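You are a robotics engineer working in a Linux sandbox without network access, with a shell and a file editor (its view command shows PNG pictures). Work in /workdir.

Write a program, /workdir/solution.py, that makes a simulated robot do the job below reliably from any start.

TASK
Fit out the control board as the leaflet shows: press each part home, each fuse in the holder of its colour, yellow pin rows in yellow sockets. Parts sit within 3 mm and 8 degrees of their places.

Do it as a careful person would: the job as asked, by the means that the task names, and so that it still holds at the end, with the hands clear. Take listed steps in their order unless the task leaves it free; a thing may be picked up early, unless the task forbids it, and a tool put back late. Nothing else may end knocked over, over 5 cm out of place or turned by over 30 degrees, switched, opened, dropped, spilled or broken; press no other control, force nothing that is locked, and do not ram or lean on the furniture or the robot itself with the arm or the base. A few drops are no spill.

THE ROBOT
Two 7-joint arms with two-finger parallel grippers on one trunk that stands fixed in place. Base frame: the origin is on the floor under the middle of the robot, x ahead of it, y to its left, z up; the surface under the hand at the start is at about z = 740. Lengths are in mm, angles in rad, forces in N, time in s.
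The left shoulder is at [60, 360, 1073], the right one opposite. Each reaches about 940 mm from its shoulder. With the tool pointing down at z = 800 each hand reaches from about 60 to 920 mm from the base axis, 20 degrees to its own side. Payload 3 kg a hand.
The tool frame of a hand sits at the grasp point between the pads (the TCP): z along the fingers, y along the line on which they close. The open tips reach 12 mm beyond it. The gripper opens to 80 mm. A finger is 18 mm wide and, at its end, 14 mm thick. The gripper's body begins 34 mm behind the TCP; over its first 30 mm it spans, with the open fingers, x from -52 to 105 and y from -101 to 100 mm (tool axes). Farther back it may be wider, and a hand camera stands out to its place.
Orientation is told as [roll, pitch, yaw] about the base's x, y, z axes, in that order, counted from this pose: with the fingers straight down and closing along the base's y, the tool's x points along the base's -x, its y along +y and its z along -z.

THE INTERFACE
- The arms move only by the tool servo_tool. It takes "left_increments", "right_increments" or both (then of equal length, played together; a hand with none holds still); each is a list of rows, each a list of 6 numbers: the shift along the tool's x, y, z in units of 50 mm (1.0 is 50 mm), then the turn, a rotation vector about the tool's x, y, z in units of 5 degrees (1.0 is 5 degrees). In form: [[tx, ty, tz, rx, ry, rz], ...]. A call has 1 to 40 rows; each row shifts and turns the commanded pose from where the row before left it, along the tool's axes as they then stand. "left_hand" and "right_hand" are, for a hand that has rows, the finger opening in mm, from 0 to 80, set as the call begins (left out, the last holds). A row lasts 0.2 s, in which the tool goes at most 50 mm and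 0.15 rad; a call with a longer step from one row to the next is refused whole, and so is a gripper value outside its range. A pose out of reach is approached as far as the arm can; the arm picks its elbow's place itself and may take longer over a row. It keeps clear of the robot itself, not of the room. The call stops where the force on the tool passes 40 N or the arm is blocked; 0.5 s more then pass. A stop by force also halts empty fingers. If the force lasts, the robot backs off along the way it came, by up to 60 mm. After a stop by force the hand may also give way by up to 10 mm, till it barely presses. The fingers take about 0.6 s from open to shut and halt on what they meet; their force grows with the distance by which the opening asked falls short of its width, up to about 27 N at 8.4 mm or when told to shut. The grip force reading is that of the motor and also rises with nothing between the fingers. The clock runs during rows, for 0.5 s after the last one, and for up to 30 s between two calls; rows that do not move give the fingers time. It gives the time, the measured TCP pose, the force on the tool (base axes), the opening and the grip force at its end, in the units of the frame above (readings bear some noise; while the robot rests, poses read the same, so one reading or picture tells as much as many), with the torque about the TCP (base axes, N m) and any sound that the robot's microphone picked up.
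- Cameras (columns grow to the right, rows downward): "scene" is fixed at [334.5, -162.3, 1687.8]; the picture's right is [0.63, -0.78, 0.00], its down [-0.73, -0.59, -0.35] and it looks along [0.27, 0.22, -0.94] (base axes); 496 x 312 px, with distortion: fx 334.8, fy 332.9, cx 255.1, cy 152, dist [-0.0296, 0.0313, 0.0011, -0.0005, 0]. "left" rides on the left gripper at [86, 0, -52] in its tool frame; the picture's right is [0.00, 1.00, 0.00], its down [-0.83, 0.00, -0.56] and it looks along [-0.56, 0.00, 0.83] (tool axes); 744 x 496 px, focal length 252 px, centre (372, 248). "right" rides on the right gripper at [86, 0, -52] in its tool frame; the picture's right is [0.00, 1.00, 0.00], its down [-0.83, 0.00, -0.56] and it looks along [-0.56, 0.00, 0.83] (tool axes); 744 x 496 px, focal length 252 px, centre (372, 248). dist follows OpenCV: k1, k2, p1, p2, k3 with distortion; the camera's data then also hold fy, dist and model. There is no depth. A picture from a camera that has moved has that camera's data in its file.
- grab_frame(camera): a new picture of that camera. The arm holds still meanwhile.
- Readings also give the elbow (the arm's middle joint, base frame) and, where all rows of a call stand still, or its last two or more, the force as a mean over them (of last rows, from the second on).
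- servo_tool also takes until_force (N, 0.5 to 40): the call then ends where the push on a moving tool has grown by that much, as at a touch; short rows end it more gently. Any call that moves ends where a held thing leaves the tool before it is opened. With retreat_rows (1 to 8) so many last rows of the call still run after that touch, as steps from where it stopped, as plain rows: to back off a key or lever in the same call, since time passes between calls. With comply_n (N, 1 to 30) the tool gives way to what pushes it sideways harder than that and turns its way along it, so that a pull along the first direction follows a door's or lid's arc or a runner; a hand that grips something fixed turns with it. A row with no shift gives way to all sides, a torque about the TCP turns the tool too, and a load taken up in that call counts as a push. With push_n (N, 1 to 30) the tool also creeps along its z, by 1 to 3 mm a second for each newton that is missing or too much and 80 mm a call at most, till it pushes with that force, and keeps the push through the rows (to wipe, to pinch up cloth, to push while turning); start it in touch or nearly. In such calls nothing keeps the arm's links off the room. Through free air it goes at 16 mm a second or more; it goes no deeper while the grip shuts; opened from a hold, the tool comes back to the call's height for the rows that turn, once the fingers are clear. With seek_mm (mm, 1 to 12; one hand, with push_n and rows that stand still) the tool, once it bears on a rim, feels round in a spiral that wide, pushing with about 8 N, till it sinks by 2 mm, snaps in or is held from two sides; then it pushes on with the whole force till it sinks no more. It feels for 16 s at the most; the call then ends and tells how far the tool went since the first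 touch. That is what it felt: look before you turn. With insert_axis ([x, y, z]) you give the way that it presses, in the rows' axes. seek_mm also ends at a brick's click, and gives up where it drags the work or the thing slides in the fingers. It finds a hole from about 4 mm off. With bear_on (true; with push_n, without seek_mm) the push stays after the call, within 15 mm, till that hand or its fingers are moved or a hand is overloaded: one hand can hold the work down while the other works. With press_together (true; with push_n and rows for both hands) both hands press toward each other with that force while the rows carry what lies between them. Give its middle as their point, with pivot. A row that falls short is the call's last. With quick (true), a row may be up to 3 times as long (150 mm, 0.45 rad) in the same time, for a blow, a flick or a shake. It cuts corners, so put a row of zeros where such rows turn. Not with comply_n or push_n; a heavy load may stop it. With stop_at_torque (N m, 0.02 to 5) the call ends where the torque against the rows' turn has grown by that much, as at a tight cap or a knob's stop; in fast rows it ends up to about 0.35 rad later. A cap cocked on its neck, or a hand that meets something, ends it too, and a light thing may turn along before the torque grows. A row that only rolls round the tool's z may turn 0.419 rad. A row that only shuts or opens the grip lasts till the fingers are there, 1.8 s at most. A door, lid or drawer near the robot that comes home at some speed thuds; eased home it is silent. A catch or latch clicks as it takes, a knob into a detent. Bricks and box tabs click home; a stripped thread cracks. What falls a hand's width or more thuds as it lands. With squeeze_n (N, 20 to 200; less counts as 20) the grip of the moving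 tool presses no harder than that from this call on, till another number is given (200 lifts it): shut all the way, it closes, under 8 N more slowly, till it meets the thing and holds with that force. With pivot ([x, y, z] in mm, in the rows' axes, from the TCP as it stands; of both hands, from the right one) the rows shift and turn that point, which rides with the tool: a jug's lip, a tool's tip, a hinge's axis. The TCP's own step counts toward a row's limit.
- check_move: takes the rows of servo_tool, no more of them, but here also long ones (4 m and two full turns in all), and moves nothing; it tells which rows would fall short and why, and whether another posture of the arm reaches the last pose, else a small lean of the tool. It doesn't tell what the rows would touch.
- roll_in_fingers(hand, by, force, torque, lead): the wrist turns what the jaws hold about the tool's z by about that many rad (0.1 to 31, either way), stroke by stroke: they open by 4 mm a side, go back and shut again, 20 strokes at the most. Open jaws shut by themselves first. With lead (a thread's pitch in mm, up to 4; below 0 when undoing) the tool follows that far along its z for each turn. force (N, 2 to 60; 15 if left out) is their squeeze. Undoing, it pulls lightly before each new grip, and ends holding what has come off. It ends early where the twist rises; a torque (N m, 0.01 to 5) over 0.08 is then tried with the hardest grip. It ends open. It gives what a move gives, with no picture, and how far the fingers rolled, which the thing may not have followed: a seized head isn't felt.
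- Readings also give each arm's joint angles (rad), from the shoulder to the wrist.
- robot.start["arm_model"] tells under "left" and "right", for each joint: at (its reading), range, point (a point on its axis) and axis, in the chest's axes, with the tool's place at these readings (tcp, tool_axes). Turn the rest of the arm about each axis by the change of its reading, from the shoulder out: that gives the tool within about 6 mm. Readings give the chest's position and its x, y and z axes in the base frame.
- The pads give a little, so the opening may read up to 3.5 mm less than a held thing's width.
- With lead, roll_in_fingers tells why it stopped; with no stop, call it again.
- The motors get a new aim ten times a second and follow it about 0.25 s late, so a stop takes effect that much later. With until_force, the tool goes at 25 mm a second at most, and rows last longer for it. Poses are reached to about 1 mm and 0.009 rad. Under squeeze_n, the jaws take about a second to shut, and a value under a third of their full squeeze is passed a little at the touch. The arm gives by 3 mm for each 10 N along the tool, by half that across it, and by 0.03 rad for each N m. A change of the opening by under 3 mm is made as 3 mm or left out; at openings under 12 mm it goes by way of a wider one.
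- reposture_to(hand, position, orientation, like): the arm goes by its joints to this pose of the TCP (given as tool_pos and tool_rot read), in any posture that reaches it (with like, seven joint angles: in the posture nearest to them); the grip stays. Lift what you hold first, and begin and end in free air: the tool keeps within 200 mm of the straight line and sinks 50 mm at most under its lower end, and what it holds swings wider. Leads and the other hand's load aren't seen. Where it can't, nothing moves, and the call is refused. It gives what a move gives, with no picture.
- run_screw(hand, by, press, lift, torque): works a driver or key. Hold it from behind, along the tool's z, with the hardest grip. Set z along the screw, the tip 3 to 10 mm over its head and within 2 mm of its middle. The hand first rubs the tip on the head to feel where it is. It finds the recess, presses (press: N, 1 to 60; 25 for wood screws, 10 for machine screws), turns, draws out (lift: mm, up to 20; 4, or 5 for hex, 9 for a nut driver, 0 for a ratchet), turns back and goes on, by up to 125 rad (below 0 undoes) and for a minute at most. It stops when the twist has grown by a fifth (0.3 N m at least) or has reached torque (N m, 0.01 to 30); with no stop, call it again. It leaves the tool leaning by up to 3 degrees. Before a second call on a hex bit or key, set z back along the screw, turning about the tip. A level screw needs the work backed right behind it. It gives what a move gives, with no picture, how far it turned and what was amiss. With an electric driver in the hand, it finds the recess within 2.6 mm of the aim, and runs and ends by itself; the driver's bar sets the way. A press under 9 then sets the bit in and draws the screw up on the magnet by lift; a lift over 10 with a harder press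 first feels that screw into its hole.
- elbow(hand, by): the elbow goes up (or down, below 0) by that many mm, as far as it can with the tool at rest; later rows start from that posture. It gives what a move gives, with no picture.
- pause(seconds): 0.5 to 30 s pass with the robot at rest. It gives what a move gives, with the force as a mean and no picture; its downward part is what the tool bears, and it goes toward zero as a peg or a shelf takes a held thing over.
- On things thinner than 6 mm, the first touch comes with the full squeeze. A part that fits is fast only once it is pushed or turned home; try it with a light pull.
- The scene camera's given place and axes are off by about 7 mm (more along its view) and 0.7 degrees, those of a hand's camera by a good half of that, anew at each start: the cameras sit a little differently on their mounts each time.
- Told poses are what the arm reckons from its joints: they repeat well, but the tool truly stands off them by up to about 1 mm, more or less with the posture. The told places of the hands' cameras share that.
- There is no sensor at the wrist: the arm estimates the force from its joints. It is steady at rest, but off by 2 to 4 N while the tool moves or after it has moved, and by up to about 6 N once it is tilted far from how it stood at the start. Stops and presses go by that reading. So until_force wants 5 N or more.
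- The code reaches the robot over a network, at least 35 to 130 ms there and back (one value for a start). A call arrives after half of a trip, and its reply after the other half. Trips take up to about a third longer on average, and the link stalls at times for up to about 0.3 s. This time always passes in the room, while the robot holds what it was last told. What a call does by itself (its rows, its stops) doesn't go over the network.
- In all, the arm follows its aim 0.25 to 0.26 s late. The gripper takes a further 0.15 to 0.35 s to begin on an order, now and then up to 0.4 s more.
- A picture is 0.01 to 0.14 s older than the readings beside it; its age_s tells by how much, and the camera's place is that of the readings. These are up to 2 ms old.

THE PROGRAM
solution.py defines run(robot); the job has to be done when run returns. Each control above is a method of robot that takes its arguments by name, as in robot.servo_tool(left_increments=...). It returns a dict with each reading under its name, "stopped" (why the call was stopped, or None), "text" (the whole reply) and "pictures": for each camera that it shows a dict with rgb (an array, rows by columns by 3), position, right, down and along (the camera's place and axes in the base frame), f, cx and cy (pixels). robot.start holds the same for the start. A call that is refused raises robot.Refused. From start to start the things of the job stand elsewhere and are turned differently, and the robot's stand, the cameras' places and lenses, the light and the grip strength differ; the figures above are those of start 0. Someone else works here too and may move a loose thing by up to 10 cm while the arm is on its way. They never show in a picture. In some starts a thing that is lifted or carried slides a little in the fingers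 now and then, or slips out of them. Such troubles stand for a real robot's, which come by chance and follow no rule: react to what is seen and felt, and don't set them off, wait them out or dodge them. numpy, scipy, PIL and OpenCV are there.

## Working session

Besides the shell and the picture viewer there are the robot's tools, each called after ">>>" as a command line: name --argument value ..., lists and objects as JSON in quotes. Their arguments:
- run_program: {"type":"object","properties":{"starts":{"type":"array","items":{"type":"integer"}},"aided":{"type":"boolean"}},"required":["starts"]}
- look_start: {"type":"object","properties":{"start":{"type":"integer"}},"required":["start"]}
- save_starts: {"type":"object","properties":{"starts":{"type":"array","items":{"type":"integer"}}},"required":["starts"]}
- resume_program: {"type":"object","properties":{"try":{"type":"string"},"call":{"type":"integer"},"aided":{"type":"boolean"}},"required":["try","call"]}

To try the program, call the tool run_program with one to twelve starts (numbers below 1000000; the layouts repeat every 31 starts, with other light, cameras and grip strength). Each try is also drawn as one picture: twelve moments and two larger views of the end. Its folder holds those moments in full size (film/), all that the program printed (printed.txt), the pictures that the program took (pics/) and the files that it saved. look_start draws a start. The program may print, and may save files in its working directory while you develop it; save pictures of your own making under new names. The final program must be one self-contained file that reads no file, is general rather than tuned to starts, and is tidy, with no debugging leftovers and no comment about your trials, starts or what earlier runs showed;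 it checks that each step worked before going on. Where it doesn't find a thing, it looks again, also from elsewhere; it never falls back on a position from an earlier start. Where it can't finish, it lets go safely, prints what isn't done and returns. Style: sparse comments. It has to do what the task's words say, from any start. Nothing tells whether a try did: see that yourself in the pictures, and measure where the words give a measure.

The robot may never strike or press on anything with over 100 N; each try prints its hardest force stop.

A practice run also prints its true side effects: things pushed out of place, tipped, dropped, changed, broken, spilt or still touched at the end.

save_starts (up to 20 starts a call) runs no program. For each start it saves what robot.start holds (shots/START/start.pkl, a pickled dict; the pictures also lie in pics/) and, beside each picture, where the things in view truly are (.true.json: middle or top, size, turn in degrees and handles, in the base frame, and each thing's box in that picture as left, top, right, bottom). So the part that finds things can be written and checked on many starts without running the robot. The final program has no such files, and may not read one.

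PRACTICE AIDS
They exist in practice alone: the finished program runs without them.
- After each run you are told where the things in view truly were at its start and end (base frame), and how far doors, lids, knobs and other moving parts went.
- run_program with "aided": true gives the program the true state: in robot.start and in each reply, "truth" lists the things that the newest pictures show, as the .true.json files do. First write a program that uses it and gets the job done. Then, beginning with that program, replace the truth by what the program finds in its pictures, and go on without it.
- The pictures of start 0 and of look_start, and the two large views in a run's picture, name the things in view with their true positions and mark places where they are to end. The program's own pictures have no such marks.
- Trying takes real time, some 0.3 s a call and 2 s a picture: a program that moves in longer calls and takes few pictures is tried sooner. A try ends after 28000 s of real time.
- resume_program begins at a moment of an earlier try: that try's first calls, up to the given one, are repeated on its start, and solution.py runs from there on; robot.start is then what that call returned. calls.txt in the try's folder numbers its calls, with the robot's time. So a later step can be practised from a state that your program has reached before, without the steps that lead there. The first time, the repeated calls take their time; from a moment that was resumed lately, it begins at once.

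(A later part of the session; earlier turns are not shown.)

```bash
cd /workdir && cat src/00_geometry.py src/10_shapes.py src/15_models.py
```

```text
"""Fits out the control board: finds each part, turns it upright between the hands and presses it home."""
from functools import cached_property
from itertools import product

import cv2
import numpy as np
from scipy.ndimage import maximum_filter
from scipy.optimize import least_squares
from scipy.sparse.csgraph import shortest_path
from scipy.spatial import ConvexHull
from scipy.spatial.transform import Rotation

HANDS = ("left", "right")
inv = np.linalg.inv
norm = np.linalg.norm


class Trouble(Exception):
    """A step did not work."""


class NoWay(Trouble):
    """A move is not possible, and was not made."""


class Lost(Trouble):
    """A part is not where it was thought to be."""

    def __init__(self, kind, at):
        super().__init__(f"the {kind.name} is no longer at {at.round()}")
        self.kind, self.at = kind, at


# ---------------------------------------------------------------- geometry

def frame(rot=None, at=(0, 0, 0)):
    pose = np.eye(4)
    if rot is not None:
        pose[:3, :3] = rot
    pose[:3, 3] = at
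    return pose


def shift(x=0.0, y=0.0, z=0.0):
    return frame(at=(x, y, z))


def turn(x=0.0, y=0.0, z=0.0):
    """A turn by a rotation vector given in degrees."""
    return exp(np.r_[np.radians([x, y, z]), 0, 0, 0])


def exp(step):
    return frame(cv2.Rodrigues(np.array(step[:3], float))[0], step[3:6])


def log(pose):
    return np.r_[Rotation.from_matrix(pose[:3, :3]).as_rotvec(), pose[:3, 3]]


def apart(a, b):
    """Distance in mm and angle in degrees between two poses."""
    d = log(inv(a) @ b)
    return norm(d[3:]), np.degrees(norm(d[:3]))


def apply(pose, points):
    return np.asarray(points, float) @ pose[:3, :3].T + pose[:3, 3]


def placed(pose, at):
    return frame(pose[:3, :3], at)


def between(a, b, share):
    d = log(inv(a) @ b) * share
    return a @ exp(d)


def unit(v):
    return np.asarray(v, float) / norm(v)


def align(a, b):
    """The least turn that takes direction a to direction b."""
    return frame(Rotation.align_vectors([b], [a])[0].as_matrix())


def level(pose):
    return placed(align(pose[:3, 2], (0, 0, 1)) @ pose, pose[:3, 3])


def stiffness(degrees, mm):
    """Information matrix of a pose known to so many degrees and mm about and along its axes."""
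    return np.diag(np.r_[np.radians(np.broadcast_to(degrees, 3)), np.broadcast_to(mm, 3)] ** -2.0)


def carry(pose):
    """Maps a small step of frame A, in its own axes, to that of the frame at A @ pose."""
    rot, at = pose[:3, :3], pose[:3, 3]
    out = np.zeros((6, 6))
    out[:3, :3] = out[3:, 3:] = rot.T
    out[3:, :3] = -rot.T @ np.cross(np.eye(3), at)
    return out


DOWN = turn(y=180)


# ---------------------------------------------------------------- shapes

PAINT = {
    "white": (205, 205, 205), "black": (32, 32, 34), "grey": (120, 120, 123), "steel": (150, 148, 145),
    "gold": (165, 120, 45), "yellow": (205, 170, 35), "blue": (25, 55, 150), "navy": (15, 35, 105),
    "red": (190, 45, 42), "wine": (150, 40, 42), "purple": (70, 35, 115), "green": (75, 175, 100),
    "mint": (110, 210, 140), "slate": (65, 65, 70), "copper": (150, 100, 80), "ivory": (185, 185, 187),
    "finger": (150, 150, 147), "pad": (28, 27, 26), "screen": (14, 15, 22), "wood": (175, 140, 90),
    "yellow slot": (130, 105, 15), "black slot": (14, 14, 15), "red slot": (120, 25, 22),
    "blue slot": (15, 30, 95), "ivory slot": (85, 85, 87), "mint slot": (35, 110, 60),
}
PAINTS = list(PAINT)


def block(x, y, wide, deep, z0, z1, paint):
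    return [(x + i * wide / 2, y + j * deep / 2) for i, j in ((-1, -1), (1, -1), (1, 1), (-1, 1))], z0, z1, paint


def wedge(y0, y1, front, back, z0, z1, paint):
    return [(-front / 2, y0), (front / 2, y0), (back / 2, y1), (-back / 2, y1)], z0, z1, paint


def disc(x, y, radius, z0, z1, paint):
    a = np.arange(8) * np.pi / 4 + np.pi / 8
    return np.c_[x + radius * np.cos(a), y + radius * np.sin(a)], z0, z1, paint


def merged(prisms):
    """The same prisms, with rows of pins or fins as one block."""
    rows = {}
    for outline, z0, z1, paint in prisms:
        xs = np.array(outline)[:, 0]
        rows.setdefault((xs.min(), xs.max(), z0, z1, paint), []).append(outline)
    spans = {key: np.concatenate(row)[:, 1] for key, row in rows.items()}
    return [(row[0], *key[2:]) if len(row) == 1 else
            block(np.mean(key[:2]), (spans[key].min() + spans[key].max()) / 2, key[1] - key[0], np.ptp(spans[key]), *key[2:])
            for key, row in rows.items()]


class Shape:
    """A thing built of upright prisms (outline, bottom, top, paint); a flat prism is a mark on a top."""

    def __init__(self, prisms):
        verts, self.faces, normals, owner, paints, low, high = [], [], [], [], [], [], []
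        for k, (outline, z0, z1, paint) in enumerate(prisms):
            outline, n, base = np.array(outline, float), len(outline), len(verts)
            verts += [(*p, z) for z in (z0, z1) for p in outline]
            sides = [(base + n + np.arange(n), (0, 0, 1))]
            if z1 > z0:
                sides.append((base + np.arange(n), (0, 0, -1)))
                for i in range(n):
                    j = (i + 1) % n
                    dx, dy = outline[j] - outline[i]
                    sides.append((base + np.array([i, j, n + j, n + i]), unit((dy, -dx, 0))))
            for face, normal in sides:
                self.faces.append(face)
                normals.append(normal)
                owner.append(k)
                paints.append(PAINTS.index(paint))
            low.append((*outline.min(0), z0))
            high.append((*outline.max(0), z1))
        self.verts, self.normals, self.owner = np.array(verts), np.array(normals, float), np.array(owner)
        self.low, self.high = np.array(low), np.array(high)
        self.offsets = (self.normals * self.verts[[f[0] for f in self.faces]]).sum(1)
        axis = abs(self.normals).argmax(1)
        self.tints = np.array(paints) * 6 + axis * 2 + (self.normals[np.arange(len(axis)), axis] > 0)
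        self.centre = (self.verts.min(0) + self.verts.max(0)) / 2
        self.radius = norm(self.verts - self.centre, axis=1).max()
        self.below = self.high[:, None] <= self.low[None] + 1e-6
        self.orders = {}

    def order(self, eye):
        """The faces that look toward the eye, the hindmost first."""
        under, over = eye < self.high, eye > self.low
        key = under.tobytes() + over.tobytes()
        if key not in self.orders:
            above = self.below.transpose(1, 0, 2)
            hides = ((~self.below | under[:, None]) & (~above | over[:, None])).all(2)
            meshed = ~(self.below | above).any(2)
            hides = np.where(meshed, np.tri(len(hides), k=-1, dtype=bool), hides)
            np.fill_diagonal(hides, False)
            rank = np.zeros(len(hides), int)
            for _ in rank:
                new = (hides * (rank + 1)).max(1)
                if (new == rank).all():
                    break
                rank = new
            self.orders[key] = np.argsort(rank[self.owner], kind="stable")
        faces = self.orders[key]
        return faces[(self.normals @ eye > self.offsets + 1e-3)[faces]]


# ---------------------------------------------------------------- the things of the job
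# A part's origin lies in the plane on which it seats, with its pins below; a socket's lies in its top.

def headers(half, y, count, pin=0.97, long=5.62):
    prisms, (low, high) = [], CARD
    for x, paint in ((-half, "yellow"), (half, "black")):
        prisms += [block(x, y, 1.96, count * 2.54, 0, low, paint), block(x, y, 2.35, count * 2.54, high, high + 0.6, paint)]
        prisms += [block(x, y + (k - (count - 1) / 2) * 2.54, pin, pin, -long, 0, "gold") for k in range(count)]
    return prisms


def driver(root=6.89, wide=9.17, deep=14.13, fin=1.26):
    return headers(6.35, 0, 8) + [block(0, 0, 15.5, 20.24, *CARD, "white"), block(0, 0, wide, deep, CARD[1], root, "navy")] + [
        block(0, k * (deep - fin), wide, fin, root, 15.86, "navy") for k in np.linspace(-1, 1, 6) / 2]


def radio():
    return headers(8.89, -2, 8) + [
        block(0, 0, 20.54, 25.32, *CARD, "purple"), block(0, -4.47, 13.5, 15.57, CARD[1], 7.31, "steel"),
        block(0, 7.99, 13.06, 5.03, CARD[1], CARD[1], "copper")]


def display(top=8.04):
    return headers(16.51, 0, 4) + [
        block(0, 0, 36.89, 26.4, *CARD, "wine"), block(0, 0, 28.47, 22.26, CARD[1], top, "white"),
        block(0, 0, 25.02, 17.85, top, top, "screen")]


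def fuse(paint, lip=10.32):
    return [block(side * 4.69, 0, 5.21, 0.89, -6.77, 0, "steel") for side in (-1, 1)] + [
        block(0, 0, 18.5, 3.9, 0, lip, paint), block(0, 0, 18.88, 4.94, lip, 12.37, paint)]


def relay(wide=6.46, thick=1.02, long=9.02, x=5.43, top=23.29):
    return [block(-x, 0, wide, thick, -long, 0, "gold"), block(x, 0, thick, wide, -long, 0, "gold"),
            block(0, 0, 22.63, 15.37, 0, top, "grey"), block(-8, 0, 5, 14.4, top, top, "white")]


def plug(top=13.66, deep=11.88):
    return [wedge(-3.19, 3.25, 13.68, 9.63, -8.03, 0, "green"), block(0, 0, 14.98, deep, 0, top, "green")] + [
        prism for side in (-1, 1) for prism in (disc(side * 3.85, 0, 1.71, top, top + 0.65, "steel"),
                                                block(side * 3.76, -deep / 2 - 1 / 20, 4.29, 1 / 10, 2.88, 8.01, "slate"))]


def strips(half, y, count):
    return [prism for x, paint in ((-half, "yellow"), (half, "black")) for prism in (
        block(x, y, 3.9, count * 2.54 + 1.11, -STRIP, 0, paint), block(x, y, 1.61, count * 2.54 - 0.69, 0, 0, paint + " slot"))]


def holder(paint):
    return [block(0, 0, 18.94, 8.24, -HOLDER, 0, paint)] + [
        block(side * 4.61, 0, 6.51, 1.86, 0, 0, paint + " slot") for side in (-1, 1)]


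def relay_socket(x=5.51, long=14.13, wide=8.9, slot=7.44, slit=1.93):
    return [block(-x / 1 + (2 * x - wide / 2 - long / 2) / 2, 0, 2 * x - wide / 2 + long / 2, wide, -BASE, 0, "ivory"),
            block(x, 0, wide, long, -BASE, 0, "ivory"),
            block(-x, 0, slot, slit, 0, 0, "ivory slot"), block(x, 0, slit, slot, 0, 0, "ivory slot")]


def plug_socket(outer=5.26, inner=3.45):
    return [wedge(-outer, outer, 19.8, 12.97, -SHROUD, 0, "mint"), wedge(-inner, inner, 14.46, 9.74, 0, 0, "mint slot")]


def finger(pad=9.36, root=-5.03, tip=10.34, knee=-22.23, outer=26.09, inner=17.95, half=8.31, wide=8.04):
    """Its x is the tool's y from the pad's face, its y the tool's z."""
    return [([(0, root), (pad, root), (pad, tip), (0, tip)], -half, half, "pad"),
            ([(pad, root), (14.81, root), (14.41, tip), (pad, tip)], -half, half, "finger"),
            ([(inner, knee), (outer, knee), (16.15, root), (7.95, root)], -wide, wide, "finger"),
            ([(inner, -34), (outer, -34), (outer, knee), (inner, knee)], -wide, wide, "finger"),
            ([(12, -34), (inner, -34), (inner, knee), (13, knee)], -wide, wide, "finger")]


CARD = 2.45, 4.17
STRIP, HOLDER, BASE, SHROUD = 7.65, 9.1, 9.85, 7.84
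FINGER = Shape(finger())
PARTS = {"driver": driver(), "radio": radio(), "red fuse": fuse("red"), "blue fuse": fuse("blue"), "relay": relay(),
         "display": display(), "plug": plug()}

# The seats in the leaflet's order, on the board whose origin is the middle of its top face.
SEATS = [("driver", strips(6.35, 0, 8), (-60 + 29 * k, 32, STRIP)) for k in range(4)] + [
    ("radio", strips(8.89, -2, 8), (59.94, 31.97, STRIP)),
    ("red fuse", holder("red"), (-21.17, -2.65, HOLDER)), ("blue fuse", holder("blue"), (11.84, -2.75, HOLDER)),
    ("relay", relay_socket(), (-57.7, -2.56, BASE)), ("display", strips(16.51, 0, 4), (53.91, -21.74, STRIP))] + [
    ("plug", plug_socket(), (-62.16 + 29 * k, -37.56, SHROUD)) for k in range(3)]
MARKS = [(Shape(prisms), shift(*at)) for _, prisms, at in SEATS]
MARKS += [(Shape([block(0, 0, 11.74, 11.09, 0, 0.46, "slate")]), shift(19.74, -43.87))]
MARKS += [(Shape([disc(0, 0, 2.61, 0, 1.06, "white")]), shift(x * 75.89, y * 50.89)) for x in (-1, 1) for y in (-1, 1)]

KIT_TOP, TABLE_TOP = -12.2, -26.2
NESTS = [([block(0, 0, 8.66, 18.08, 0, 10.51, "slate")], (x, y)) for x in (-234.92, -183.13) for y in (8.1, 65.91)]
NESTS += [([block(0, 0, 13.4, 23.2, 0, 10.5, "slate")], (-127.6, 66.2)),
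          ([block(0, 0, 28.5, 23.2, 0, 10.5, "slate")], (-134.7, -2.6))]
NESTS += [([block(0, 0, 21.13, 7.44, 0, 7.94, "slate")], (x, 60.53)) for x in (140.1, 194.72)]
NESTS += [([block(0, side * 5.74, 23.27, 2.18, 0, 10.35, "slate") for side in (-1, 1)]
           + [block(side * 10.72, 0, 2.32, 9, 0, 9.66, "slate") for side in (-1, 1)], (164.72, 3.63))]
NESTS += [([wedge(-6.3, 7.53, 22.47, 15.13, 0, 8.16, "slate")], (x, -59.3)) for x in (130.19, 179.63, 229.52)]
NESTS = [(Shape(prisms), shift(*at, KIT_TOP + 0.4)) for prisms, at in NESTS]
TRAY = Shape([block(0, 0, 176, 126, KIT_TOP, -2, "black")] + [
    block(x * 88, y * 61, 16, 22, KIT_TOP, y / 100, "slate") for x in (-1, 1) for y in (-1, 1)])


def fingers(width):
    """The two fingers as things in the tool's frame."""
    return [(FINGER, turn(z=yaw) @ shift(y=width / 2) @ frame(np.eye(3)[:, [1, 2, 0]])) for yaw in (0, 180)]
```

```bash
cd /workdir && cat src/20_vision.py src/30_boxes.py src/40_arms.py
```

```text
# ---------------------------------------------------------------- fitting shapes to pictures

GREY, WOOD = unit((1, 1, 1)), unit((196, 160, 108))
WARM = unit(WOOD - GREY * (WOOD @ GREY))


def paint_priors():
    colours = np.array(list(PAINT.values()), float)
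    springs = []
    for colour in colours:
        along = unit(colour)
        pale = np.ones(3) - along * along.sum()
        spring = 0.04 * np.eye(3) + 1.2 * (np.eye(3) - np.outer(along, along))
        if norm(pale) > 0.2:
            spring -= 0.85 * np.outer(unit(pale), unit(pale))
        else:
            spring -= 0.8 * np.outer(WARM, WARM)
        springs.append(spring)
    return colours, np.array(springs)


COLOURS, SPRINGS = paint_priors()
GLOSS = np.array([1 if paint in ("grey", "steel", "screen", "wood") else 0.6 for paint in PAINTS], np.float32)


def blurred(image, sigma):
    return cv2.GaussianBlur(image, (0, 0), sigma, borderType=cv2.BORDER_REPLICATE)


def strangeness(image, wooden=0.5):
    """How far each pixel's colour is from that of the grey table (wooden 0), the kit board (1) or either."""
    light, warmth = image @ GREY, image @ WARM
    limit = light * (WOOD @ WARM) / (WOOD @ GREY)
    excess = warmth - np.clip(warmth, np.where(wooden > 0.99, 0.5, -0.25) * limit, np.where(wooden < 0.01, 0.5, 1.9) * limit)
    off = np.maximum(abs(image @ np.cross(GREY, WARM)) - 0.03 * light, 0)
    return np.hypot(excess, off).astype(np.float32)


def lattice(pose, xs, ys):
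    x, y = np.meshgrid(xs, ys)
    return apply(pose, np.stack([x, y, 0 * x], -1))


class View:
    """A picture with the pose of its camera; things that stand in it are listed as (shape, pose)."""

    def __init__(self, image, pose, focal, centre, blur=1.0, things=()):
        self.image, self.pose, self.focal, self.centre = image, pose, focal, np.array(centre, float)
        self.blur, self.things = blur, list(things)

    def project(self, points):
        p = apply(inv(self.pose), points)
        return p[..., :2] / np.maximum(p[..., 2:], 1.0) * self.focal + self.centre

    def sees(self, point, border=15):
        u, v = self.project(point)
        return border < u < self.image.shape[1] - border and border < v < BODY_ROW - border

    def sample(self, points, image=None):
        """What the picture, or a map of the same size, shows at a grid of points; NaN where it shows nothing."""
        uv = self.project(points).astype(np.float32) - 0.5
        image = (self.image if image is None else image)[:BODY_ROW]
        return cv2.remap(image, uv[..., 0], uv[..., 1], cv2.INTER_LINEAR, borderValue=(np.nan,) * 3)

    def covered(self, things, border):
        mask = np.zeros(self.image.shape[:2], np.uint8)
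        for shape, pose in things:
            points = apply(pose, shape.verts)
            if apply(inv(self.pose), points)[:, 2].min() > 5:
                for k in np.unique(shape.owner):
                    corners = np.concatenate([shape.faces[f] for f in np.flatnonzero(shape.owner == k)])
                    cv2.fillConvexPoly(mask, cv2.convexHull(self.project(points[corners]).astype(np.int32)), 1)
        return cv2.dilate(mask, np.ones((2 * border + 1,) * 2)) > 0

    def ground(self, plane):
        """For each pixel, where its ray meets the x-y plane of a frame."""
        camera = inv(plane) @ self.pose
        rows, cols = np.indices(self.image.shape[:2], np.float32)
        rays = np.dstack([(np.dstack([cols, rows]) + 0.5 - self.centre) / self.focal, np.ones_like(rows)]) @ camera[:3, :3].T
        return camera[:2, 3] - rays[..., :2] * camera[2, 3] / np.minimum(rays[..., 2:], -1e-3)


BODY_ROW = 440  # below this row a hand camera sees its own gripper
ECHO = 16  # neighbouring pixels err alike, so about this many count as one


class Patch:
    """A window of a view, in which a shape is drawn and compared with what the camera saw."""

    def __init__(self, view, shape, points, border=8, step=1, fine=3, things=None, plain=0.0, strict=0.05, lead=None):
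        uv = view.project(points)
        low = np.maximum(np.floor(uv.min(0)) - border, 0).astype(int)
        high = np.minimum(np.ceil(uv.max(0)) + border, (view.image.shape[1], BODY_ROW)).astype(int)
        self.w, self.h = w, h = np.maximum(high - low, 0) // step
        self.empty = min(w, h) < 6
        if self.empty:
            return
        self.view, self.shape, self.step, self.fine, self.strict = view, shape, step, fine, strict
        crop = view.image[low[1]:low[1] + h * step, low[0]:low[0] + w * step]
        self.image = blurred(cv2.resize(crop, (w, h), interpolation=cv2.INTER_AREA), 0.6)
        self.blur = np.hypot(view.blur / step, 0.6)
        self.focal = view.focal * fine / step
        self.centre = (view.centre - low) * fine / step - 0.5
        self.cell = (np.arange(h * fine)[:, None] // fine * w + np.arange(w * fine) // fine).astype(np.int32)
        self.to_camera, self.lead = inv(view.pose), np.eye(4) if lead is None else lead
        self.scale = 9 + 0.09 * float(np.median(self.image.mean(2)))
        self.backdrop = np.zeros(self.cell.shape, np.int32)
        self.depth = np.zeros(self.cell.shape, np.float32)
        tints = [-1]
        for k, (thing, pose) in enumerate(view.things if things is None else things):
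            middle = apply(self.to_camera @ pose, thing.centre)
            slant = np.hypot(1, middle[:2] / max(middle[2], 1))
            span = thing.radius * slant * view.focal / max(middle[2] - thing.radius, 1)
            if (abs(view.project(apply(pose, thing.centre)) - (low + high) / 2) > (high - low) / 2 + span).any():
                continue
            labels, planes = self.draw(thing, self.to_camera @ pose)
            rows, cols = np.nonzero(labels)
            face = labels[rows, cols].astype(int) - 1
            near = self.nearness(planes[face], rows, cols)
            keep = near > self.depth[rows, cols]
            rows, cols = rows[keep], cols[keep]
            self.depth[rows, cols] = near[keep]
            self.backdrop[rows, cols] = face[keep] + len(tints)
            tints += list(thing.tints + 6 * len(PAINTS) * (k + 1))
        self.first = len(tints)
        self.hidden = bool(self.depth.any())
        kinds, self.group = np.unique(np.r_[tints, shape.tints], return_inverse=True)
        self.paint = kinds // 6 % len(PAINTS)
        self.gloss = GLOSS[self.paint] if step < 3 else np.maximum(GLOSS[self.paint] * 2 - 1.2, 0)
        self.floor = (self.paint == PAINTS.index("wood")) | (kinds < 0)
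        self.gloss[self.floor] = 1
        wood = (self.floor & (kinds > 0))[self.group[self.backdrop]].astype(np.float32)
        wooden = cv2.blur(cv2.resize(wood, (w, h), interpolation=cv2.INTER_AREA), (1 + 6 // step | 1,) * 2)
        self.strange = plain * np.minimum(strangeness(self.image, wooden), 3 * self.scale) ** 2

    def draw(self, shape, pose):
        rot, at = pose[:3, :3], pose[:3, 3]
        p = shape.verts @ rot.T + at
        uv = p[:, :2] / np.maximum(p[:, 2:], 5.0) * self.focal + self.centre
        uv = np.round(uv * 16).astype(np.int32)
        labels = np.zeros(self.cell.shape, np.uint16)
        if p[:, 2].min() > 5:
            for k in shape.order(-at @ rot):
                cv2.fillConvexPoly(labels, uv[shape.faces[k]], int(k) + 1, cv2.LINE_8, 4)
        normals = shape.normals @ rot.T
        reach = shape.offsets + normals @ at
        return labels, normals / np.where(abs(reach) < 1e-3, 1e-3, reach)[:, None]

    def nearness(self, planes, rows, cols):
        x, y = (cols - self.centre[0]) / self.focal, (rows - self.centre[1]) / self.focal
        return planes[:, 0] * x + planes[:, 1] * y + planes[:, 2]

    def colours(self, cover, groups, wanted, weight):
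        """Colours of the face groups: those that explain the picture best while keeping near their paint."""
        n = len(groups)
        springs = SPRINGS[self.paint[groups]] * (self.strict * cover.sum(0) * ~self.floor[groups] + 1)[:, None, None]
        paints = COLOURS[self.paint[groups]]
        pull = np.einsum("kij,kj->ki", springs, paints)
        weighted = cover.T * weight
        system = np.zeros((3 * n + 1, 3 * n + 1))
        system[:-1, :-1] = np.kron(weighted @ cover, np.eye(3))
        index = np.arange(3 * n).reshape(n, 3)
        system[index[:, :, None], index[:, None, :]] += springs
        system[:-1, -1] = system[-1, :-1] = -pull.ravel()
        system[-1, -1] = (pull * paints).sum() + 1e-3
        answer = np.linalg.solve(system, np.r_[(weighted @ wanted).ravel(), 0])
        colours = answer[:-1].reshape(n, 3)
        off = colours - answer[-1] * paints
        return colours.astype(np.float32), np.einsum("ki,kij,kj->", off, springs, off)

    def gain(self, pose):
        """The share of the misfit that the shape at this pose takes away."""
        return 1 - self.compare(pose, False)[0] / self.compare(None, False)[0]

    def compare(self, pose, slope=True):
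        """The misfit at this pose and, with slope, its normal equations for a step in the shape's axes."""
        w, h, fine = self.w, self.h, self.fine
        seen = shift(z=-1000) if pose is None else self.to_camera @ pose @ self.lead
        labels, planes = self.draw(self.shape, seen)
        if self.hidden:
            rows, cols = np.nonzero((labels > 0) & (self.depth > 0))
            behind = self.nearness(planes[labels[rows, cols] - 1], rows, cols) < self.depth[rows, cols]
            labels[rows[behind], cols[behind]] = 0
        tags = self.group[np.where(labels > 0, labels + (self.first - 1), self.backdrop)]
        groups = np.flatnonzero(np.bincount(np.r_[0, tags.ravel()]))
        self.area = np.count_nonzero(labels) / fine ** 2
        slope = slope and self.area >= 3
        index = np.zeros(len(self.paint), np.int32)
        index[groups] = np.arange(len(groups))
        tags, n = index[tags], len(groups)
        cover = np.bincount((self.cell * n + tags).ravel(), minlength=w * h * n).astype(np.float32)
        cover = blurred(cover.reshape(h, w, n) / fine ** 2, self.blur).reshape(h, w, n)
        bare = cover[..., :1]
        clear = np.clip(cv2.erode(bare, np.ones((3, 3))) * 10 - 9, 0, 1)
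        sure = (clear / (1 + self.strange / 40) + 1e-7).astype(np.float32)[..., None]
        stack = np.concatenate([self.image * sure, sure], 2)
        wide = cv2.resize(blurred(cv2.resize(stack, None, fx=0.25, fy=0.25, interpolation=cv2.INTER_AREA), 2), (w, h))
        stack = blurred(stack, 2.0) + 0.02 * wide
        ground = (stack[..., :3] / stack[..., 3:]).reshape(-1, 3)
        uncovered = cover.reshape(-1, n) @ self.floor[groups]
        cover, bare = cover.reshape(-1, n)[:, 1:], bare.reshape(-1, 1)
        wanted = self.image.reshape(-1, 3) - bare * ground
        weight = np.ones(w * h, np.float32)
        inside = np.clip(cover.max(1, initial=0, keepdims=True) * 10 - 9, 0, 1)
        gloss = cover @ self.gloss[groups[1:], None] / (blurred(inside.reshape(h, w), 2).reshape(-1, 1) + 0.1)
        for _ in range(2):
            colours, strain = self.colours(cover, groups[1:], wanted, weight)
            miss = wanted - cover @ colours
            miss -= gloss * blurred((miss * inside).reshape(h, w, 3), 2).reshape(-1, 3)
            size = (miss * miss).sum(1) / (3 * self.scale ** 2)
            weight = 1 / np.sqrt(1 + size)
        self.miss = miss
        cost = (2 / weight - 2).sum() + (strain + uncovered @ self.strange.ravel()) / (3 * self.scale ** 2)
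        if not slope:
            return cost, np.zeros((6, 6)), np.zeros(6)

        # Each step between two drawn samples is a bit of edge that moves with the nearer surface.
        palette = np.r_[np.zeros((1, 3), np.float32), colours]
        span = 1 / np.maximum(apply(seen, self.shape.centre)[2] + np.array([1, -1]) * self.shape.radius, 5)
        cells, values = [], []
        for axis, (dr, dc) in enumerate(((0, 1), (1, 0))):
            rows, cols = np.nonzero(tags[dr:, dc:] != tags[:h * fine - dr, :w * fine - dc])
            near, moves, shades = [], [], []
            for r, c in ((rows, cols), (rows + dr, cols + dc)):
                face = labels[r, c].astype(int)
                own = np.clip(self.nearness(planes[face - 1], r, c), *span)
                near.append(np.where(face > 0, own, self.depth[r, c]))
                moves.append(face > 0)
                shades.append(np.where(tags[r, c, None] > 0, palette[tags[r, c]], ground[self.cell[r, c]]))
            keep = np.where(near[0] > near[1], moves[0], moves[1])
            rows, cols, close = rows[keep], cols[keep], np.maximum(*near)[keep, None]
            ray = np.c_[(cols - self.centre[0]) / self.focal, (rows - self.centre[1]) / self.focal, np.ones(len(rows))]
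            push = (np.eye(3)[axis] - ray[:, axis, None] * np.eye(3)[2]) * close * self.focal @ seen[:3, :3]
            lever = (ray / close - seen[:3, 3]) @ seen[:3, :3]
            flow = np.c_[np.cross(lever, push), push]
            values.append(((shades[0] - shades[1])[keep, :, None] * flow[:, None]).reshape(-1, 18))
            cells.append(self.cell[rows, cols])
        spots = (np.concatenate(cells)[:, None] * 18 + np.arange(18)).ravel()
        change = np.bincount(spots, np.concatenate(values).ravel(), w * h * 18).astype(np.float32)
        change = blurred(change.reshape(h, w, 18) / fine ** 2, self.blur).reshape(-1, 6)
        weighted = change.T * (np.repeat(weight, 3) / (3 * self.scale ** 2))
        link = carry(self.lead)
        return cost, link.T @ (weighted @ change) @ link, link.T @ (weighted @ miss.ravel())


def fit(patches, pose, prior, slack=0.0, rounds=12):
    """Moves a pose till the patches match. prior is (pose, information); each view may be off by slack mm.

    Returns the pose, its misfit and the information that the pictures gave on it."""
    patches = [p for p in patches if not p.empty]
    centre, spring = prior[0], prior[1] * ECHO
    views = list(dict.fromkeys(p.view for p in patches))
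    n = 6 + 3 * len(views)
    give = ECHO * max(slack, 1e-3) ** -2
    offsets, best, gain = np.zeros((len(views), 3)), None, 1.0
    for _ in range(rounds + 1):
        system, pull = np.diag(np.r_[np.zeros(6), np.full(n - 6, give)]), np.r_[np.zeros(6), -give * offsets.ravel()]
        away = log(inv(pose) @ centre)
        cost = away @ spring @ away + give * (offsets ** 2).sum()
        for patch in patches:
            k = views.index(patch.view)
            misfit, square, slope = patch.compare(pose @ shift(*offsets[k]))
            link = np.eye(6, n)
            link[3:, 6 + 3 * k:9 + 3 * k] = np.eye(3)
            system += link.T @ square @ link
            pull += link.T @ slope
            cost += misfit
        if best is None or cost < best[1]:
            known = system[:6, :6] - system[:6, 6:] @ np.linalg.solve(system[6:, 6:], system[6:, :6])
            system[:6, :6] += spring
            pull[:6] += spring @ away
            step = np.linalg.solve(system + 0.002 * np.diag(np.diag(system)), pull)
            best, gain = (pose, cost, known, offsets), min(gain * 1.5, 2.0)
            if max(abs(step[:3]).max() * 15, abs(step[3:]).max()) < 0.01:
                break
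        else:
            gain /= 3
            if gain < 0.15:
                break
        pose = best[0] @ exp(gain * step[:6])
        offsets = best[3] + gain * step[6:].reshape(-1, 3)
    return best[:3]


# ---------------------------------------------------------------- keeping clear

class Boxes:
    """Boxes with rounded edges; poses may have a leading axis for many placements of the same set."""

    def __init__(self, poses, sizes):
        self.poses, self.sizes = np.asarray(poses, float), np.asarray(sizes, float)

    @staticmethod
    def spanning(*spans):
        """Each span is x0, x1, y0, y1, z0, z1 and perhaps a radius that is added all round."""
        spans = np.array([(*span, 0)[:7] for span in spans], float)
        low, high = spans[:, 0:6:2], spans[:, 1:6:2]
        return Boxes([shift(*middle) for middle in (low + high) / 2], np.c_[abs(high - low) / 2, spans[:, 6]])

    @staticmethod
    def around(shape):
        """The solids of a shape; rows of pins and fins count as one."""
        rows = {}
        for low, high in zip(shape.low, shape.high):
            if high[2] > low[2]:
                rows.setdefault((low[0], high[0], low[2], high[2]), []).extend((low[1], high[1]))
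        return Boxes.spanning(*((x0, x1, min(ys), max(ys), z0, z1) for (x0, x1, z0, z1), ys in rows.items()))

    @staticmethod
    def joined(sets):
        lead = np.broadcast_shapes(*(s.poses.shape[:-3] for s in sets))
        poses = [np.broadcast_to(s.poses, lead + s.poses.shape[-3:]) for s in sets]
        sizes = [np.broadcast_to(s.sizes, lead + s.sizes.shape[-2:]) for s in sets]
        return Boxes(np.concatenate(poses, -3), np.concatenate(sizes, -2))

    def __add__(self, other):
        return Boxes.joined([self, other])

    def __getitem__(self, index):
        return Boxes(self.poses[index], self.sizes[index] if self.sizes.ndim > 2 else self.sizes)

    def at(self, pose):
        return Boxes(np.asarray(pose)[..., None, :, :] @ self.poses, self.sizes)

    def grown(self, margin):
        return Boxes(self.poses, self.sizes + (0, 0, 0, margin))

    def gap(self, other, cap=30.0):
        """For each placement, no more than the true distance between the two sets, and at most cap."""
        both = self + other
        k = self.poses.shape[-3]
        poses, sizes = both.poses.reshape(-1, *both.poses.shape[-3:]), both.sizes.reshape(-1, *both.sizes.shape[-2:])
        reach = norm(sizes[..., :3], axis=-1) + sizes[..., 3]
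        middles = poses[..., :3, 3].astype(np.float32)
        spread = norm(middles[:, :k, None] - middles[:, None, k:], axis=-1)
        n, i, j = np.nonzero(spread - reach[:, :k, None] - reach[:, None, k:] < cap)
        a, b, ha, hb = poses[n, i], poses[n, j + k], sizes[n, i], sizes[n, j + k]
        line = b[:, :3, 3] - a[:, :3, 3]
        t, s = np.einsum("nij,ni->nj", a[:, :3, :3], line), np.einsum("nij,ni->nj", b[:, :3, :3], line)
        rough = np.maximum(norm(np.maximum(abs(t) - ha[:, :3], 0), axis=1) - norm(hb[:, :3], axis=1),
                           norm(np.maximum(abs(s) - hb[:, :3], 0), axis=1) - norm(ha[:, :3], axis=1))
        rims = ha[:, 3] + hb[:, 3]
        near = rough - rims < cap
        n, a, b, ha, hb, t, s, rough, rims = (v[near] for v in (n, a, b, ha[:, :3], hb[:, :3], t, s, rough, rims))
        rot = a[:, :3, :3].transpose(0, 2, 1) @ b[:, :3, :3]
        size, p, q = abs(rot), [1, 2, 0], [2, 0, 1]
        faces = np.c_[abs(t) - ha - (size * hb[:, None]).sum(2), abs(s) - hb - (size * ha[..., None]).sum(1)]
        edges = (abs(t[:, q, None] * rot[:, p] - t[:, p, None] * rot[:, q]) - ha[:, p, None] * size[:, q]
                 - ha[:, q, None] * size[:, p] - hb[:, None, p] * size[..., q] - hb[:, None, q] * size[..., p])
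        length = np.sqrt(np.maximum(1 - rot * rot, 0))
        edges = np.where(length > 0.01, edges / np.maximum(length, 0.01), -1e9).reshape(-1, 9)
        out = np.full(len(poses), float(cap))
        np.minimum.at(out, n, np.c_[faces, edges, np.where(rough > 0, rough, -1e9)].max(1) - rims)
        return out.reshape(both.poses.shape[:-3])


PALM = Boxes.spanning((-16, 16, -97, 97, -110, -38, 4), (-52, -17, -17, 17, -83, -44), (17, 112, -16, 16, -90, -47),
                      (-4, 4, -4, 4, -245, -150, 47))


PAD_HALF, PAD_ROOT, PAD_TIP = 9.0, -5.0, 12.5
STANDOFF = 32.0


def finger_boxes(narrow, wide=None, swept=False):
    """The room that the fingers take at any opening from narrow to wide; swept adds the pads' way in."""
    inner = np.asarray(narrow, float)[..., None] / 2
    outer = inner if wide is None else np.asarray(wide, float)[..., None] / 2
    half, y0, y1, z0, z1 = np.array([(PAD_HALF, 0, 14.5, -34 if swept else PAD_ROOT, PAD_TIP), (9.5, 7, 20.5, -13, -5),
                                     (10.5, 9, 26.5, -34, -13)] * 2).T
    y0, y1 = np.broadcast_arrays(y0 + inner, y1 + outer)
    poses, sizes = np.tile(np.eye(4), y0.shape + (1, 1)), np.zeros(y0.shape + (4,))
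    poses[..., 1, 3], poses[..., 2, 3] = (y0 + y1) / 2 * np.repeat([1, -1], 3), (z0 + z1) / 2
    sizes[..., 0], sizes[..., 1], sizes[..., 2] = half, (y1 - y0) / 2, (z1 - z0) / 2
    return Boxes(poses, sizes)


# ---------------------------------------------------------------- arms

class Chain:
    """The joints of one arm; every method works on many postures at once."""

    def __init__(self, model, chest):
        self.rest = np.array(model["at"])
        self.low, self.high = np.array(model["range"]).T
        self.points = apply(chest, model["point"])
        self.axes = np.array(model["axis"]) @ chest[:3, :3].T
        self.axes /= norm(self.axes, axis=1)[:, None]
        self.tool = chest @ frame(Rotation.from_matrix(np.transpose(model["tool_axes"])).as_matrix(), model["tcp"])
        self.cross = np.cross(np.eye(3), self.axes[:, None])

    def forward(self, q):
        """Tool poses, and a point on each joint's axis with that axis."""
        angle = (np.atleast_2d(q) - self.rest)[..., None, None]
        moves = np.zeros(angle.shape[:2] + (4, 4))
        moves[..., :3, :3] = np.eye(3) + np.sin(angle) * self.cross + (1 - np.cos(angle)) * (self.cross @ self.cross)
        moves[..., :3, 3] = self.points - (moves[..., :3, :3] @ self.points[..., None])[..., 0]
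        moves[..., 3, 3] = 1
        for k in range(1, 7):
            moves[:, k] = moves[:, k - 1] @ moves[:, k]
        rot = moves[..., :3, :3]
        points = (rot @ self.points[..., None])[..., 0] + moves[..., :3, 3]
        return moves[:, 6] @ self.tool, points, (rot @ self.axes[..., None])[..., 0]

    def solve(self, targets, seeds, rounds=30):
        """Postures near the seeds that reach the targets, and whether each does."""
        q, middle, half = np.array(seeds, float), (self.high + self.low) / 2, (self.high - self.low) / 2
        for k in range(rounds + 1):
            tool, points, axes = self.forward(q)
            spin = Rotation.from_matrix(targets[..., :3, :3] @ tool[:, :3, :3].transpose(0, 2, 1)).as_rotvec()
            miss = np.c_[spin, (targets[..., :3, 3] - tool[:, :3, 3]) / 250]
            if k == rounds:
                return q, norm(miss, axis=1) < 0.003
            slopes = np.concatenate([axes, np.cross(axes, tool[:, None, :3, 3] - points) / 250], 2)
            ease = (0.1 * (seeds - q) - 0.25 * ((q - middle) / half) ** 7) * (k < rounds - 6)
            miss -= np.einsum("nji,nj->ni", slopes, ease)
            square = slopes.transpose(0, 2, 1) @ slopes + 0.002 * np.eye(6)
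            step = ease + (slopes @ np.linalg.solve(square, miss[..., None]))[..., 0]
            step /= np.maximum(abs(step).max(1, keepdims=True) / 0.5, 1)
            q = np.clip(q + step, self.low + 0.08, self.high - 0.08)

    def links(self, q):
        """Balls that cover the arm from the shoulder to the wrist."""
        _, points, axes = self.forward(q)
        shoulder, elbow, wrist = points[:, 0], points[:, 3], points[:, 5]
        balls = [(shoulder + (elbow - shoulder) * s, 85) for s in (0, 0.5, 1)]
        balls += [(elbow + (wrist - elbow) * s, 78) for s in (0.25, 0.5, 0.75)]
        balls += [(wrist + axes[:, 5] * s, 62) for s in (-55, 0, 55)]
        poses = np.tile(np.eye(4), (len(points), len(balls), 1, 1))
        poses[..., :3, 3] = np.stack([middle for middle, _ in balls], 1)
        return Boxes(poses, [(0, 0, 0, radius) for _, radius in balls])

    def strain(self, q):
        """How awkward postures are: near a joint's end, stretched out, or with the elbow low or turned in."""
        room = np.minimum(q - self.low, self.high - q)
        _, points, _ = self.forward(q)
        inward = (points[:, 0, 1] - points[:, 3, 1]) * np.sign(points[:, 0, 1])
        low = points[:, 0, 2] + 100 - points[:, 3, 2]
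        return ((np.maximum(1 - room / 0.45, 0) ** 2).sum(1) * 4 + np.maximum(0.95 - q[:, 3], 0) * 8
                + np.maximum(inward - 120, 0) / 50 + np.maximum(low, 0) / 70)
```

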